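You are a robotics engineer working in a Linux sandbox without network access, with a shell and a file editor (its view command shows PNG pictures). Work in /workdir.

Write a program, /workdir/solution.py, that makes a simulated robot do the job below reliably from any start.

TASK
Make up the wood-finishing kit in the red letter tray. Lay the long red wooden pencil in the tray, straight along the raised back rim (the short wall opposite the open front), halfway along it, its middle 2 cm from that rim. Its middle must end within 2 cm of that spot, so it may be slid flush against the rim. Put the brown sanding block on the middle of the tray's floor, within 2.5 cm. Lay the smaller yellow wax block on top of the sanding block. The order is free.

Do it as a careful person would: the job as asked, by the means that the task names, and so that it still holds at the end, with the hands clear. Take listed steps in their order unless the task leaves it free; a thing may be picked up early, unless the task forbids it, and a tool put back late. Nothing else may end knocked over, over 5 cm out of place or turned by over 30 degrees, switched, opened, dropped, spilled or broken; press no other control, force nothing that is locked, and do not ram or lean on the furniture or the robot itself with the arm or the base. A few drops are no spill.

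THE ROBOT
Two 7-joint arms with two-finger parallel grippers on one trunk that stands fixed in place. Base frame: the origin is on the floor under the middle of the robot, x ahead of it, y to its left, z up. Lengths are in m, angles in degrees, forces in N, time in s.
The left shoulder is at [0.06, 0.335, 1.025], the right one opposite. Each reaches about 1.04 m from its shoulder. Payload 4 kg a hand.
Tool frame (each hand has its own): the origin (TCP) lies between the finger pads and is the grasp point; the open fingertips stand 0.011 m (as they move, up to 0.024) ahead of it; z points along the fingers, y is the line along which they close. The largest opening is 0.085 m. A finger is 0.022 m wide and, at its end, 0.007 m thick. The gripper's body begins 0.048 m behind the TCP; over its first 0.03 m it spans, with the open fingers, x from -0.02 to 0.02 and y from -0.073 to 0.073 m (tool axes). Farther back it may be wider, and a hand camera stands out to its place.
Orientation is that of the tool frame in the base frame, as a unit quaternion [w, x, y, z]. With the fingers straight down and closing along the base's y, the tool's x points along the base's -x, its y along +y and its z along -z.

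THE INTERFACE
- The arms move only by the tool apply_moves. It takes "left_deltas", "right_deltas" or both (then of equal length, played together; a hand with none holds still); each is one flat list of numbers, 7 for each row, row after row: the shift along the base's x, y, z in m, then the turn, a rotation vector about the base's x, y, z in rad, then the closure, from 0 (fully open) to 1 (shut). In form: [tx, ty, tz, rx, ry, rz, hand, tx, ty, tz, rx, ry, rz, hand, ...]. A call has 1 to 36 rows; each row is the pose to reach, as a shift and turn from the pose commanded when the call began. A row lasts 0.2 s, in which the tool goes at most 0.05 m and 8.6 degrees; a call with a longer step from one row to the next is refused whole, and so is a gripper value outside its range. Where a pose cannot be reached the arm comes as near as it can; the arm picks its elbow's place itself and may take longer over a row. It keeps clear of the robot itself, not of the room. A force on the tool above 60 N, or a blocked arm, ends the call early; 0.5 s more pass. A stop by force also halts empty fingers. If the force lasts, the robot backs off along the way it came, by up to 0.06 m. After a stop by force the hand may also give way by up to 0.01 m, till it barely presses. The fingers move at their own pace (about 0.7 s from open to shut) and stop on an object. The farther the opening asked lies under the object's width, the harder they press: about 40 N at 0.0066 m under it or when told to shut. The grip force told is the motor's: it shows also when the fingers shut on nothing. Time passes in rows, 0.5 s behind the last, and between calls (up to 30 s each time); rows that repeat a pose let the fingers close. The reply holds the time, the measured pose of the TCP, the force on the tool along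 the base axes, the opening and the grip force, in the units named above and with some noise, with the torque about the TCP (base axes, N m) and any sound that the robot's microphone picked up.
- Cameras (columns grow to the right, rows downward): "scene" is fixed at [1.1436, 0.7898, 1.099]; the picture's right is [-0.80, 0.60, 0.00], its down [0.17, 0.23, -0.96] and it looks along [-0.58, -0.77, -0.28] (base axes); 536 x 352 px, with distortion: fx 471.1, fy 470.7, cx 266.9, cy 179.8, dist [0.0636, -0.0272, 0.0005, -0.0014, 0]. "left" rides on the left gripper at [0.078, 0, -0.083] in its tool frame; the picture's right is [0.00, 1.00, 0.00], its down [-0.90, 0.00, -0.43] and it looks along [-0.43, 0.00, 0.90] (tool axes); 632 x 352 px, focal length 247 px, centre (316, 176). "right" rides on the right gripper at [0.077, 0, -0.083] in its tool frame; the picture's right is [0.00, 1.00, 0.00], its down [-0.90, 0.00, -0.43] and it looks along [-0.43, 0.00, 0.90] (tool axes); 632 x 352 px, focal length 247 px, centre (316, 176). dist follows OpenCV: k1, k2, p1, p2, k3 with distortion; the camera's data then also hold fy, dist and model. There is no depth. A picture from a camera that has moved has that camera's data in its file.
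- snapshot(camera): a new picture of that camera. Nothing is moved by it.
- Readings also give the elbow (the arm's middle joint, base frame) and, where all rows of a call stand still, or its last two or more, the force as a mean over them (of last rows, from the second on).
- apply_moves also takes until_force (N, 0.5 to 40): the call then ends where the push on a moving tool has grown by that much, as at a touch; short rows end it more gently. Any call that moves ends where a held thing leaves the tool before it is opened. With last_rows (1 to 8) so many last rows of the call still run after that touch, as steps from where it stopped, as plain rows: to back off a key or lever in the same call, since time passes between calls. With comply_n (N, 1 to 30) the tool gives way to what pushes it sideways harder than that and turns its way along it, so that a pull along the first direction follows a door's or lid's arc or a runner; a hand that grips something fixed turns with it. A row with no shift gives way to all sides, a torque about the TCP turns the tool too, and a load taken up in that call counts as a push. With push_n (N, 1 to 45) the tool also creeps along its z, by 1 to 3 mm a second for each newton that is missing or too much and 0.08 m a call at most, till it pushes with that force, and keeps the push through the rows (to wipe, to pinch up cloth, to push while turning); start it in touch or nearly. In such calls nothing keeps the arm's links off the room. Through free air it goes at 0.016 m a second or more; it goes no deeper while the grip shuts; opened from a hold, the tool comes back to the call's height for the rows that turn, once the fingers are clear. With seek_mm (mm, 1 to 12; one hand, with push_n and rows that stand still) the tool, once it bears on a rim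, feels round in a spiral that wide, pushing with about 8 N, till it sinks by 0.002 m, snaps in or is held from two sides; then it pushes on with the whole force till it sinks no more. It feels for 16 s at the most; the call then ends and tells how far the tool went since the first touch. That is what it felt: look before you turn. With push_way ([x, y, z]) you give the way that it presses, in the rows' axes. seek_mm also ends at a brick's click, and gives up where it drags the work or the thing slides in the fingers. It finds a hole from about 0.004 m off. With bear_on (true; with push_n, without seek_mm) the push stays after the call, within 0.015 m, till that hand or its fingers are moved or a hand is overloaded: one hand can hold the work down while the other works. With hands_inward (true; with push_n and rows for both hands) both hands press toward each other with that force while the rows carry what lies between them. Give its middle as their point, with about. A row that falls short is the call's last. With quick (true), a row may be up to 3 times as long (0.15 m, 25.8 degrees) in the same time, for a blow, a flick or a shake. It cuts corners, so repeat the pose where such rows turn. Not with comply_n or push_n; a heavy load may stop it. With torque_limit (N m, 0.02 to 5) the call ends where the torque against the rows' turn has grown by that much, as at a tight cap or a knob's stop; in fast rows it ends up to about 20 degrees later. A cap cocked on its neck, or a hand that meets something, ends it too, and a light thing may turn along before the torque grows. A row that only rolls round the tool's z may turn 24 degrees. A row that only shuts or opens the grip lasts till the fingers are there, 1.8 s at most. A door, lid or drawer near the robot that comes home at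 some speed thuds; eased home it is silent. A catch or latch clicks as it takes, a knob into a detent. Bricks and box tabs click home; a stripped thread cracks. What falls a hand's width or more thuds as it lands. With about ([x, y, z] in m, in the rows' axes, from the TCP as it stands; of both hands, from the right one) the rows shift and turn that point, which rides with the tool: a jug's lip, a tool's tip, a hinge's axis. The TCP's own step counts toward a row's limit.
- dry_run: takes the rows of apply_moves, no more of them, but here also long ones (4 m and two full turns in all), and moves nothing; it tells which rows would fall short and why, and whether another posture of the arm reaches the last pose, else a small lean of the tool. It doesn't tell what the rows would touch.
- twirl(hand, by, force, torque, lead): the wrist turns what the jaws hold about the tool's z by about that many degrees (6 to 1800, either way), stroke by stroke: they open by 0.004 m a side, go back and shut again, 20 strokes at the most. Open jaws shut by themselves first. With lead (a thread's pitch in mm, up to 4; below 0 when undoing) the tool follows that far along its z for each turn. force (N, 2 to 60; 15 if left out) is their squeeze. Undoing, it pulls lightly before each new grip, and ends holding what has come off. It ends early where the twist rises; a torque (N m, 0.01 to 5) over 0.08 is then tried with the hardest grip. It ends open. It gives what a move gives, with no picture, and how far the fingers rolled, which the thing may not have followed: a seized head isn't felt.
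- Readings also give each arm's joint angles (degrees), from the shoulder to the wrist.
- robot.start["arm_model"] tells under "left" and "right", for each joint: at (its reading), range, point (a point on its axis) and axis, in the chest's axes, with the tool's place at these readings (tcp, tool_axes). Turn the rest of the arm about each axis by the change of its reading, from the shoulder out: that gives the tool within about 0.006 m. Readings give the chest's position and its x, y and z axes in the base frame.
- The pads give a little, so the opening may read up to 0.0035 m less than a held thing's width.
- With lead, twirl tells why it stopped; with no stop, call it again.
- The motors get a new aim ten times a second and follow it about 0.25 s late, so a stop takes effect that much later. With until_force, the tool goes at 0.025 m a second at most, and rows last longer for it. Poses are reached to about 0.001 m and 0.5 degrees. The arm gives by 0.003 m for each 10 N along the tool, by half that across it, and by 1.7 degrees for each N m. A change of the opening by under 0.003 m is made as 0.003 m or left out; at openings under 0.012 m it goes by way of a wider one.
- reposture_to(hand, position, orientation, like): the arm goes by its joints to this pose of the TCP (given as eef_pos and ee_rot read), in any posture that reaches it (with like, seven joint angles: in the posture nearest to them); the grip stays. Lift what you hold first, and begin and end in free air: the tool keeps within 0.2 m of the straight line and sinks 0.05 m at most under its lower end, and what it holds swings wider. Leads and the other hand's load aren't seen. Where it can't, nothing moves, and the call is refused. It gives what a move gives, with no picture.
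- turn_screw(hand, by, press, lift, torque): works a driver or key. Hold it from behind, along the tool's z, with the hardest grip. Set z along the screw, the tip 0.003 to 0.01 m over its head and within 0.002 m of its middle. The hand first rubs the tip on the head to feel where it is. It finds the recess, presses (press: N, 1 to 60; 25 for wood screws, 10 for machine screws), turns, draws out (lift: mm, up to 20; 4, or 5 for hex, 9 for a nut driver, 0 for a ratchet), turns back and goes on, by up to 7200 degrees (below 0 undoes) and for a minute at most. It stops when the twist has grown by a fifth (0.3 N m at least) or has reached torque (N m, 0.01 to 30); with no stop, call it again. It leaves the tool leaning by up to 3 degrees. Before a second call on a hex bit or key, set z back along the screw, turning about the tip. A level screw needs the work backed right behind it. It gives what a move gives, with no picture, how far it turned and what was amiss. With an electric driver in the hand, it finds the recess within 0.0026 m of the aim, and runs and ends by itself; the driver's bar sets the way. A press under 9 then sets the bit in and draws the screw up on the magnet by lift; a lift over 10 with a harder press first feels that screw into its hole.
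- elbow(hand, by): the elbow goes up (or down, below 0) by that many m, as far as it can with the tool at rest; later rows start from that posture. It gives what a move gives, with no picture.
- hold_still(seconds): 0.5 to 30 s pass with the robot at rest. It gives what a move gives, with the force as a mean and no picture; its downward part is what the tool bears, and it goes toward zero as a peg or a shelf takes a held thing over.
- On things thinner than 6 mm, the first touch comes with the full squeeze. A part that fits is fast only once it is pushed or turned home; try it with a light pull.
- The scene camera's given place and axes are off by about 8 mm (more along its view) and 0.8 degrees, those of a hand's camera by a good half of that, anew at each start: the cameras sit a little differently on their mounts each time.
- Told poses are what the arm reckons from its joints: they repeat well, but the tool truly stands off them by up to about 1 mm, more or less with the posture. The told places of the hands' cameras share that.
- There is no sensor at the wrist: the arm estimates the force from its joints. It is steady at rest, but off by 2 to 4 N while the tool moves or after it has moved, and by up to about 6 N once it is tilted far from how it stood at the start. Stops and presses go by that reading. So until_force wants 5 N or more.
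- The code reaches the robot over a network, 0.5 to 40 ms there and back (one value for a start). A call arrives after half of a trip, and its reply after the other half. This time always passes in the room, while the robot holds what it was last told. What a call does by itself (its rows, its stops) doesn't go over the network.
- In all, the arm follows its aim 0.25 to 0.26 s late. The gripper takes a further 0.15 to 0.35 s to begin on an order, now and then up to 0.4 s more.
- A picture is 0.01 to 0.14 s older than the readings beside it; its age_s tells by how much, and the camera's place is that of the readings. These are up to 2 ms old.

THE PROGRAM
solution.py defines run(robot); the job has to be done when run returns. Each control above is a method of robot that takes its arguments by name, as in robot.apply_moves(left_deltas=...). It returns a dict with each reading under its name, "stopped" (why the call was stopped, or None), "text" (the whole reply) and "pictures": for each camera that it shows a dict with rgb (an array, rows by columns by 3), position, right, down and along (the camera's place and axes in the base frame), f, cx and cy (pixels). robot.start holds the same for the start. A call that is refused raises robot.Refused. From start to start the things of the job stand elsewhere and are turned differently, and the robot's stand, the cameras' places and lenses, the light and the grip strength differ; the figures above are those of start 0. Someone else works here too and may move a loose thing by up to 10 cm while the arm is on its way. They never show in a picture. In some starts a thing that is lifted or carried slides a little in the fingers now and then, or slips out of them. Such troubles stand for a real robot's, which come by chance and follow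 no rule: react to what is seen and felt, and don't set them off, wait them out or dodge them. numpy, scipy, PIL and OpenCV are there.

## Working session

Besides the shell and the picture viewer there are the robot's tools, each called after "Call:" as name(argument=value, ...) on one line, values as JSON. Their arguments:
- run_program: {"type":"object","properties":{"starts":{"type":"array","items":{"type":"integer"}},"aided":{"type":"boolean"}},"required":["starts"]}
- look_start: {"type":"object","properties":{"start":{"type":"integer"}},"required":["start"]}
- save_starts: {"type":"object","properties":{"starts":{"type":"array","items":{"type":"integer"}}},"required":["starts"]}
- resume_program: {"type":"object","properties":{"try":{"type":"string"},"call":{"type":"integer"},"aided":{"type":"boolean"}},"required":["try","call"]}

Start 0 reads:
time: 0.0
left_eef_pos: [0.4172, 0.1926, 1.0854]
left_ee_rot: [0.0, 0.0, 1.0, 0.0]
left_wrist_force: [0.0, 0.0, 0.0]
left_torque: [0.0, 0.0, 0.0]
left_grip_width: 0.0851
left_finger_force: 0.1
left_joint angles: [3.5, 11.0, -21.4, 87.8, 4.0, 82.0, 154.9]
left_elbow: [0.138, 0.3311, 1.4382]
right_eef_pos: [0.5086, -0.1915, 0.9832]
right_ee_rot: [0.0, 0.0, 1.0, 0.0]
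right_wrist_force: [0.0, 0.0, 0.0]
right_torque: [0.0, 0.0, 0.0]
right_grip_width: 0.0851
right_finger_force: 0.1
right_joint angles: [-12.4, 32.9, -48.6, 85.3, 25.1, 73.2, 141.1]
right_elbow: [0.277, -0.386, 1.381]
chest position: [-0.0001, 0.0, 1.0248]
chest axes: [[1.0, 0.0, 0.0], [0.0, 1.0, 0.0], [0.0, 0.0, 1.0]]
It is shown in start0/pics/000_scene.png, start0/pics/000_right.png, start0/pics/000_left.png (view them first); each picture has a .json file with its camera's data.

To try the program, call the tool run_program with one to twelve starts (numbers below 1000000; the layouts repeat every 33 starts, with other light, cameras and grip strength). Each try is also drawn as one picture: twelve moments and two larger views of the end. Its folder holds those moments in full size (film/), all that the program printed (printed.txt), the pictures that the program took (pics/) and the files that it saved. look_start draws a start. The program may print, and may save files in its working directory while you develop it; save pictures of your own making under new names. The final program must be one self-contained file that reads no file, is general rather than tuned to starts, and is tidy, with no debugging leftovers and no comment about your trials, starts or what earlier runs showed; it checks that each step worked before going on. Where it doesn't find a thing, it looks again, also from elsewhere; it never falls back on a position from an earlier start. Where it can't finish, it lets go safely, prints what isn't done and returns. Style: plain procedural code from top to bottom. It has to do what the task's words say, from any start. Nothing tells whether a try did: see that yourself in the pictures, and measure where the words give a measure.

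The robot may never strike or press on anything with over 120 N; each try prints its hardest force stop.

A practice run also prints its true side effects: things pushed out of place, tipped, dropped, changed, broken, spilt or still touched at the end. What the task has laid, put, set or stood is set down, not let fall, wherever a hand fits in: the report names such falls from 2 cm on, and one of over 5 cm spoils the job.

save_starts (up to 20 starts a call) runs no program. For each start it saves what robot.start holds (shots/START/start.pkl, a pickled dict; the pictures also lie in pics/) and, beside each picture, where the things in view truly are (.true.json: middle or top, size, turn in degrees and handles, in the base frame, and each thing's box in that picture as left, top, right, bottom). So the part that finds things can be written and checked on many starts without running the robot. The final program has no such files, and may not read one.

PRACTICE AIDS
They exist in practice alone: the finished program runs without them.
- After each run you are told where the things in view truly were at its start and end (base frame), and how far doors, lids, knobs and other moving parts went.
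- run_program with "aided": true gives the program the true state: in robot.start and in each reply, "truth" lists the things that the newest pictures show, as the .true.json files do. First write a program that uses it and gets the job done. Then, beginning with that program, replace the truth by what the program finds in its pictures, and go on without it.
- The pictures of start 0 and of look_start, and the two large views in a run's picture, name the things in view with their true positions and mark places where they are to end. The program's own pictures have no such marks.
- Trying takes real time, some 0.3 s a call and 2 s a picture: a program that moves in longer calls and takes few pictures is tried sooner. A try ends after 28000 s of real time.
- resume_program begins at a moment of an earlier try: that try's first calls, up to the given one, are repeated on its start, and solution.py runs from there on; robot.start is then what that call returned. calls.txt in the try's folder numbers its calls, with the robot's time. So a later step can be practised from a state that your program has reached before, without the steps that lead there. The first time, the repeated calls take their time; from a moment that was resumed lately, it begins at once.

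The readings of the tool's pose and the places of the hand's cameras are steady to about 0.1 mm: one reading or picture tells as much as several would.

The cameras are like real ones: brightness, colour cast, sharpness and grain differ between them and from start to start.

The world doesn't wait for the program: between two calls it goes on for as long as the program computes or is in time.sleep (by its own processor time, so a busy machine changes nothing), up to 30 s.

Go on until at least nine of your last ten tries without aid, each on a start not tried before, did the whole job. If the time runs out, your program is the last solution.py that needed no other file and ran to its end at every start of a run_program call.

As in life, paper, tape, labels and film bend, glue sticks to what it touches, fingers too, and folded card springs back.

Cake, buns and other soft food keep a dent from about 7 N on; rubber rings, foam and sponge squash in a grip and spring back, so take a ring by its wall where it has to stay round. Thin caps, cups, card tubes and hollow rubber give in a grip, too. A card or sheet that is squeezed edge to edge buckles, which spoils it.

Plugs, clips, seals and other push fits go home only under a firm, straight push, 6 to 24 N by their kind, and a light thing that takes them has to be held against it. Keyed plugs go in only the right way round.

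```bash
cd /workdir && ls -laR . | head -50 && cat start0/pics/*.json; nproc; python3 -c "import cv2, scipy, numpy; print(cv2.__version__, scipy.__version__, numpy.__version__)"
```

```text
.:
total 16
drwxr-xr-x  4 agent agent 4096 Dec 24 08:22 .
drwxr-xr-x 22 root  root  4096 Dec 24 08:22 ..
drwxr-xr-x  2 agent agent 4096 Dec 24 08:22 pics
drwxr-xr-x  3 agent agent 4096 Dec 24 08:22 start0

./pics:
total 8
drwxr-xr-x 2 agent agent 4096 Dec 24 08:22 .
drwxr-xr-x 4 agent agent 4096 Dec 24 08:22 ..

./start0:
total 12
drwxr-xr-x 3 agent agent 4096 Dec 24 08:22 .
drwxr-xr-x 4 agent agent 4096 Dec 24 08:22 ..
drwxr-xr-x 2 agent agent 4096 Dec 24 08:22 pics

./start0/pics:
total 800
drwxr-xr-x 2 agent agent   4096 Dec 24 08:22 .
drwxr-xr-x 3 agent agent   4096 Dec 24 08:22 ..
-rw-r--r-- 1 agent agent    189 Jan  1  1970 000_left.json
-rw-r--r-- 1 agent agent 262334 Jan  1  1970 000_left.png
-rw-r--r-- 1 agent agent    197 Jan  1  1970 000_right.json
-rw-r--r-- 1 agent agent 255308 Jan  1  1970 000_right.png
-rw-r--r-- 1 agent agent    275 Jan  1  1970 000_scene.json
-rw-r--r-- 1 agent agent 273413 Jan  1  1970 000_scene.png
{"position": [0.3388, 0.1927, 1.168], "right": [0.0007, 1.0, 0.0003], "down": [0.903, -0.0007, 0.4296], "along": [0.4296, 0.0, -0.903], "f": 246.7, "cx": 316.0, "cy": 176.0, "age_s": 0.039}{"position": [0.4323, -0.1915, 1.0657], "right": [-0.0001, 1.0, 0.0008], "down": [0.9028, -0.0003, 0.4299], "along": [0.4299, 0.0008, -0.9028], "f": 246.7, "cx": 316.0, "cy": 176.0, "age_s": 0.033}{"position": [1.1436, 0.7898, 1.099], "right": [-0.7983, 0.6022, 0.0], "down": [0.1698, 0.2252, -0.9594], "along": [-0.5778, -0.7659, -0.282], "f": 471.1, "cx": 266.9, "cy": 179.8, "fy": 470.7, "dist": [0.0636, -0.0272, 0.0005, -0.0014, 0], "model": "radial", "age_s": 0.124}2
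4.12.0 1.16.1 2.3.5
```

View /workdir/start0/pics/000_scene.png

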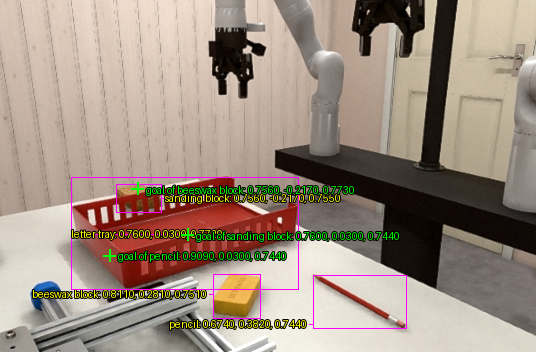

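View /workdir/start0/pics/000_right.png

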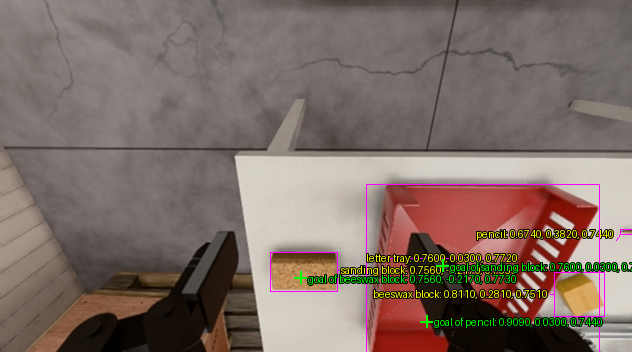

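View /workdir/start0/pics/000_left.png

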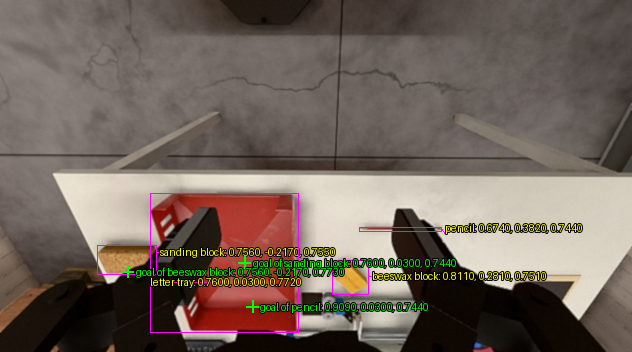

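Call:
save_starts(starts=[0,1,2,3,4,5,6,7,8,9,10,11,12,13,14,15,16,17,18,19])

```text
shots/0: start.pkl, pics/000_scene.true.json, pics/000_right.true.json, pics/000_left.true.json
shots/1: start.pkl, pics/000_scene.true.json, pics/000_right.true.json, pics/000_left.true.json
shots/2: start.pkl, pics/000_scene.true.json, pics/000_right.true.json, pics/000_left.true.json
shots/3: start.pkl, pics/000_scene.true.json, pics/000_right.true.json, pics/000_left.true.json
shots/4: start.pkl, pics/000_scene.true.json, pics/000_right.true.json, pics/000_left.true.json
shots/5: start.pkl, pics/000_scene.true.json, pics/000_right.true.json, pics/000_left.true.json
shots/6: start.pkl, pics/000_scene.true.json, pics/000_right.true.json, pics/000_left.true.json
shots/7: start.pkl, pics/000_scene.true.json, pics/000_right.true.json, pics/000_left.true.json
shots/8: start.pkl, pics/000_scene.true.json, pics/000_right.true.json, pics/000_left.true.json
shots/9: start.pkl, pics/000_scene.true.json, pics/000_right.true.json, pics/000_left.true.json
shots/10: start.pkl, pics/000_scene.true.json, pics/000_right.true.json, pics/000_left.true.json
shots/11: start.pkl, pics/000_scene.true.json, pics/000_right.true.json, pics/000_left.true.json
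shots/12: start.pkl, pics/000_scene.true.json, pics/000_right.true.json, pics/000_left.true.json
shots/13: start.pkl, pics/000_scene.true.json, pics/000_right.true.json, pics/000_left.true.json
shots/14: start.pkl, pics/000_scene.true.json, pics/000_right.true.json, pics/000_left.true.json
shots/15: start.pkl, pics/000_scene.true.json, pics/000_right.true.json, pics/000_left.true.json
shots/16: start.pkl, pics/000_scene.true.json, pics/000_right.true.json, pics/000_left.true.json
shots/17: start.pkl, pics/000_scene.true.json, pics/000_right.true.json, pics/000_left.true.json
shots/18: start.pkl, pics/000_scene.true.json, pics/000_right.true.json, pics/000_left.true.json
shots/19: start.pkl, pics/000_scene.true.json, pics/000_right.true.json, pics/000_left.true.json
```

```bash
cd /workdir && ls shots/0 shots/0/pics; cat shots/0/pics/*.true.json; python3 -c "
import pickle
s=pickle.load(open('shots/0/start.pkl','rb'))
for k,v in s.items():
    if k=='pictures':
        for c,p in v.items(): print(c,{a:(b if a!='rgb' else b.shape) for a,b in p.items()})
    else: print(k,repr(v))
"
```

```text
shots/0:
pics
start.pkl

shots/0/pics:
000_left.json
000_left.png
000_left.true.json
000_right.json
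000_right.png
000_right.true.json
000_scene.json
000_scene.png
000_scene.true.json
{"time_s": 0.0, "things": [{"name": "pencil", "centre": [0.674, 0.382, 0.744], "size": [0.172, 0.008, 0.008], "yaw": -90.0, "tilt": 0, "foot_top_z": [0.74, 0.748], "box": [359, 227, 441, 231]}, {"name": "offcut tray", "top": [0.76, 0.03, 0.744], "size": [0.24, 0.33], "yaw": -90.0}, {"name": "sanding block", "centre": [0.756, -0.217, 0.755], "size": [0.11, 0.062, 0.03], "yaw": -90.0, "tilt": 0, "foot_top_z": [0.74, 0.77], "box": [97, 245, 156, 274]}, {"name": "beeswax block", "centre": [0.811, 0.281, 0.751], "size": [0.08, 0.05, 0.022], "yaw": -141.0, "tilt": 0, "foot_top_z": [0.74, 0.762], "box": [332, 260, 368, 294]}, {"name": "letter tray", "centre": [0.76, 0.03, 0.772], "size": [0.255, 0.345, 0.065], "yaw": -90.0, "tilt": 0, "foot_top_z": [0.74, 0.805], "box": [150, 193, 298, 332]}]}{"time_s": 0.0, "things": [{"name": "pencil", "centre": [0.674, 0.382, 0.744], "size": [0.172, 0.008, 0.008], "yaw": -90.0, "tilt": 0, "foot_top_z": [0.74, 0.748], "box": [620, 229, 632, 234]}, {"name": "offcut tray", "top": [0.76, 0.03, 0.744], "size": [0.24, 0.33], "yaw": -90.0}, {"name": "sanding block", "centre": [0.756, -0.217, 0.755], "size": [0.11, 0.062, 0.03], "yaw": -90.0, "tilt": 0, "foot_top_z": [0.74, 0.77], "box": [270, 252, 337, 291]}, {"name": "beeswax block", "centre": [0.811, 0.281, 0.751], "size": [0.08, 0.05, 0.022], "yaw": -141.0, "tilt": 0, "foot_top_z": [0.74, 0.762], "box": [554, 272, 604, 316]}, {"name": "letter tray", "centre": [0.76, 0.03, 0.772], "size": [0.255, 0.345, 0.065], "yaw": -90.0, "tilt": 0, "foot_top_z": [0.74, 0.805], "box": [366, 184, 599, 352]}]}{"time_s": 0.0, "things": [{"name": "pencil", "centre": [0.674, 0.382, 0.744], "size": [0.172, 0.008, 0.008], "yaw": -90.0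, "tilt": 0, "foot_top_z": [0.74, 0.748], "box": [313, 275, 406, 328]}, {"name": "offcut tray", "top": [0.76, 0.03, 0.744], "size": [0.24, 0.33], "yaw": -90.0}, {"name": "sanding block", "centre": [0.756, -0.217, 0.755], "size": [0.11, 0.062, 0.03], "yaw": -90.0, "tilt": 0, "foot_top_z": [0.74, 0.77], "box": [116, 184, 161, 212]}, {"name": "beeswax block", "centre": [0.811, 0.281, 0.751], "size": [0.08, 0.05, 0.022], "yaw": -141.0, "tilt": 0, "foot_top_z": [0.74, 0.762], "box": [213, 274, 260, 318]}, {"name": "letter tray", "centre": [0.76, 0.03, 0.772], "size": [0.255, 0.345, 0.065], "yaw": -90.0, "tilt": 0, "foot_top_z": [0.74, 0.805], "box": [71, 177, 298, 289]}]}stopped None
text 'time: 0.0\nleft_eef_pos: [0.4172, 0.1926, 1.0854]\nleft_ee_rot: [0.0, 0.0, 1.0, 0.0]\nleft_wrist_force: [0.0, 0.0, 0.0]\nleft_torque: [0.0, 0.0, 0.0]\nleft_grip_width: 0.0851\nleft_finger_force: 0.1\nleft_joint angles: [3.5, 11.0, -21.4, 87.8, 4.0, 82.0, 154.9]\nleft_elbow: [0.138, 0.3311, 1.4382]\nright_eef_pos: [0.5086, -0.1915, 0.9832]\nright_ee_rot: [0.0, 0.0, 1.0, 0.0]\nright_wrist_force: [0.0, 0.0, 0.0]\nright_torque: [0.0, 0.0, 0.0]\nright_grip_width: 0.0851\nright_finger_force: 0.1\nright_joint angles: [-12.4, 32.9, -48.6, 85.3, 25.1, 73.2, 141.1]\nright_elbow: [0.277, -0.386, 1.381]\nchest position: [-0.0001, 0.0, 1.0248]\nchest axes: [[1.0, 0.0, 0.0], [0.0, 1.0, 0.0], [0.0, 0.0, 1.0]]'
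time 0.0
left_eef_pos [0.4172, 0.1926, 1.0854]
left_ee_rot [0.0, 0.0, 1.0, 0.0]
left_wrist_force [0.0, 0.0, 0.0]
left_torque [0.0, 0.0, 0.0]
left_grip_width 0.0851
left_finger_force 0.1
left_joint angles [3.5, 11.0, -21.4, 87.8, 4.0, 82.0, 154.9]
left_elbow [0.138, 0.3311, 1.4382]
right_eef_pos [0.5086, -0.1915, 0.9832]
right_ee_rot [0.0, 0.0, 1.0, 0.0]
right_wrist_force [0.0, 0.0, 0.0]
right_torque [0.0, 0.0, 0.0]
right_grip_width 0.0851
right_finger_force 0.1
right_joint angles [-12.4, 32.9, -48.6, 85.3, 25.1, 73.2, 141.1]
right_elbow [0.277, -0.386, 1.381]
chest position [-0.0001, 0.0, 1.0248]
chest axes [[1.0, 0.0, 0.0], [0.0, 1.0, 0.0], [0.0, 0.0, 1.0]]
scene {'position': array([1.1436, 0.7898, 1.099 ]), 'right': array([-0.7983,  0.6022,  0.    ]), 'down': array([ 0.1698,  0.2252, -0.9594]), 'along': array([-0.5778, -0.7659, -0.282 ]), 'f': 471.1, 'cx': 266.9, 'cy': 179.8, 'fy': 470.7, 'dist': array([ 0.0636, -0.0272,  0.0005, -0.0014,  0.    ]), 'model': 'radial', 'age_s': 0.124, 'rgb': (352, 536, 3)}
right {'position': array([ 0.4323, -0.1915,  1.0657]), 'right': array([-1.e-04,  1.e+00,  8.e-04]), 'down': array([ 9.028e-01, -3.000e-04,  4.299e-01]), 'along': array([ 4.299e-01,  8.000e-04, -9.028e-01]), 'f': 246.7, 'cx': 316.0, 'cy': 176.0, 'age_s': 0.033, 'rgb': (352, 632, 3)}
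left {'position': array([0.3388, 0.1927, 1.168 ]), 'right': array([7.e-04, 1.e+00, 3.e-04]), 'down': array([ 9.030e-01, -7.000e-04,  4.296e-01]), 'along': array([ 0.4296,  0.    , -0.903 ]), 'f': 246.7, 'cx': 316.0, 'cy': 176.0, 'age_s': 0.039, 'rgb': (352, 632, 3)}
arm_model {'left': {'at': [3.49, 11.01, -21.45, 87.8, 4.02, 81.96, 154.89], 'range': [[-175.0, 175.0], [-126.0, 126.0], [-175.0, 175.0], [2.0, 145.0], [-175.0, 175.0], [-117.0, 117.0], [-175.0, 175.0]], 'point': [[0.06, 0.33, -0.1284], [0.0603, 0.3354, 0.0], [0.1008, 0.3393, 0.2065], [0.1382, 0.3311, 0.4135], [0.3224, 0.2376, 0.3848], [0.4173, 0.1928, 0.3699], [0.4172, 0.1926, 0.2025]], 'axis': [[0.0, 0.0, -1.0], [0.0609, 0.9981, 0.0], [0.1906, -0.0116, 0.9816], [0.4149, 0.9072, -0.0698], [0.8963, -0.4207, -0.1399], [0.4249, 0.9053, -0.0004], [-0.0003, -0.0003, -1.0]], 'slides': [False, False, False, False, False, False, False], 'tcp': [0.4171, 0.1926, 0.0604], 'tool_axes': [[-1.0, 0.0006, 0.0003], [0.0006, 1.0, -0.0003], [-0.0003, -0.0003, -1.0]]}, 'right': {'at': [-12.42, 32.86, -48.55, 85.28, 25.13, 73.2, 141.13], 'range': [[-175.0, 175.0], [-126.0, 126.0], [-175.0, 175.0], [2.0, 145.0], [-175.0, 175.0], [-117.0, 117.0], [-175.0, 175.0]], 'point': [[0.06, -0.33, -0.1284], [0.0588, -0.3353, 0.0], [0.1689, -0.366, 0.1767], [0.2774, -0.3856, 0.356], [0.4298, -0.2554, 0.2984], [0.5086, -0.1916, 0.2679], [0.5085, -0.1914, 0.1004]], 'axis': [[0.0, 0.0, 1.0], [0.215, 0.9766, 0.0], [-0.5299, 0.1167, -0.84], [-0.4726, 0.7818, 0.4067], [-0.7454, -0.6008, 0.2888], [-0.6275, 0.7786, 0.0001], [-0.0001, -0.0002, 1.0]], 'slides': [False, False, False, False, False, False, False], 'tcp': [0.5085, -0.1914, -0.0416], 'tool_axes': [[-1.0, 0.0, -0.0001], [0.0, 1.0, 0.0002], [0.0001, 0.0002, -1.0]]}}
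```

Call:
save_starts(starts=[20,21,22,23,24,25,26,27,28,29,30,31,32,33,34,35,36,37,38,39])

```text
shots/20: start.pkl, pics/000_scene.true.json, pics/000_right.true.json, pics/000_left.true.json
shots/21: start.pkl, pics/000_scene.true.json, pics/000_right.true.json, pics/000_left.true.json
shots/22: start.pkl, pics/000_scene.true.json, pics/000_right.true.json, pics/000_left.true.json
shots/23: start.pkl, pics/000_scene.true.json, pics/000_right.true.json, pics/000_left.true.json
shots/24: start.pkl, pics/000_scene.true.json, pics/000_right.true.json, pics/000_left.true.json
shots/25: start.pkl, pics/000_scene.true.json, pics/000_right.true.json, pics/000_left.true.json
shots/26: start.pkl, pics/000_scene.true.json, pics/000_right.true.json, pics/000_left.true.json
shots/27: start.pkl, pics/000_scene.true.json, pics/000_right.true.json, pics/000_left.true.json
shots/28: start.pkl, pics/000_scene.true.json, pics/000_right.true.json, pics/000_left.true.json
shots/29: start.pkl, pics/000_scene.true.json, pics/000_right.true.json, pics/000_left.true.json
shots/30: start.pkl, pics/000_scene.true.json, pics/000_right.true.json, pics/000_left.true.json
shots/31: start.pkl, pics/000_scene.true.json, pics/000_right.true.json, pics/000_left.true.json
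shots/32: start.pkl, pics/000_scene.true.json, pics/000_right.true.json, pics/000_left.true.json
shots/33: start.pkl, pics/000_scene.true.json, pics/000_right.true.json, pics/000_left.true.json
shots/34: start.pkl, pics/000_scene.true.json, pics/000_right.true.json, pics/000_left.true.json
shots/35: start.pkl, pics/000_scene.true.json, pics/000_right.true.json, pics/000_left.true.json
shots/36: start.pkl, pics/000_scene.true.json, pics/000_right.true.json, pics/000_left.true.json
shots/37: start.pkl, pics/000_scene.true.json, pics/000_right.true.json, pics/000_left.true.json
shots/38: start.pkl, pics/000_scene.true.json, pics/000_right.true.json, pics/000_left.true.json
shots/39: start.pkl, pics/000_scene.true.json, pics/000_right.true.json, pics/000_left.true.json
```

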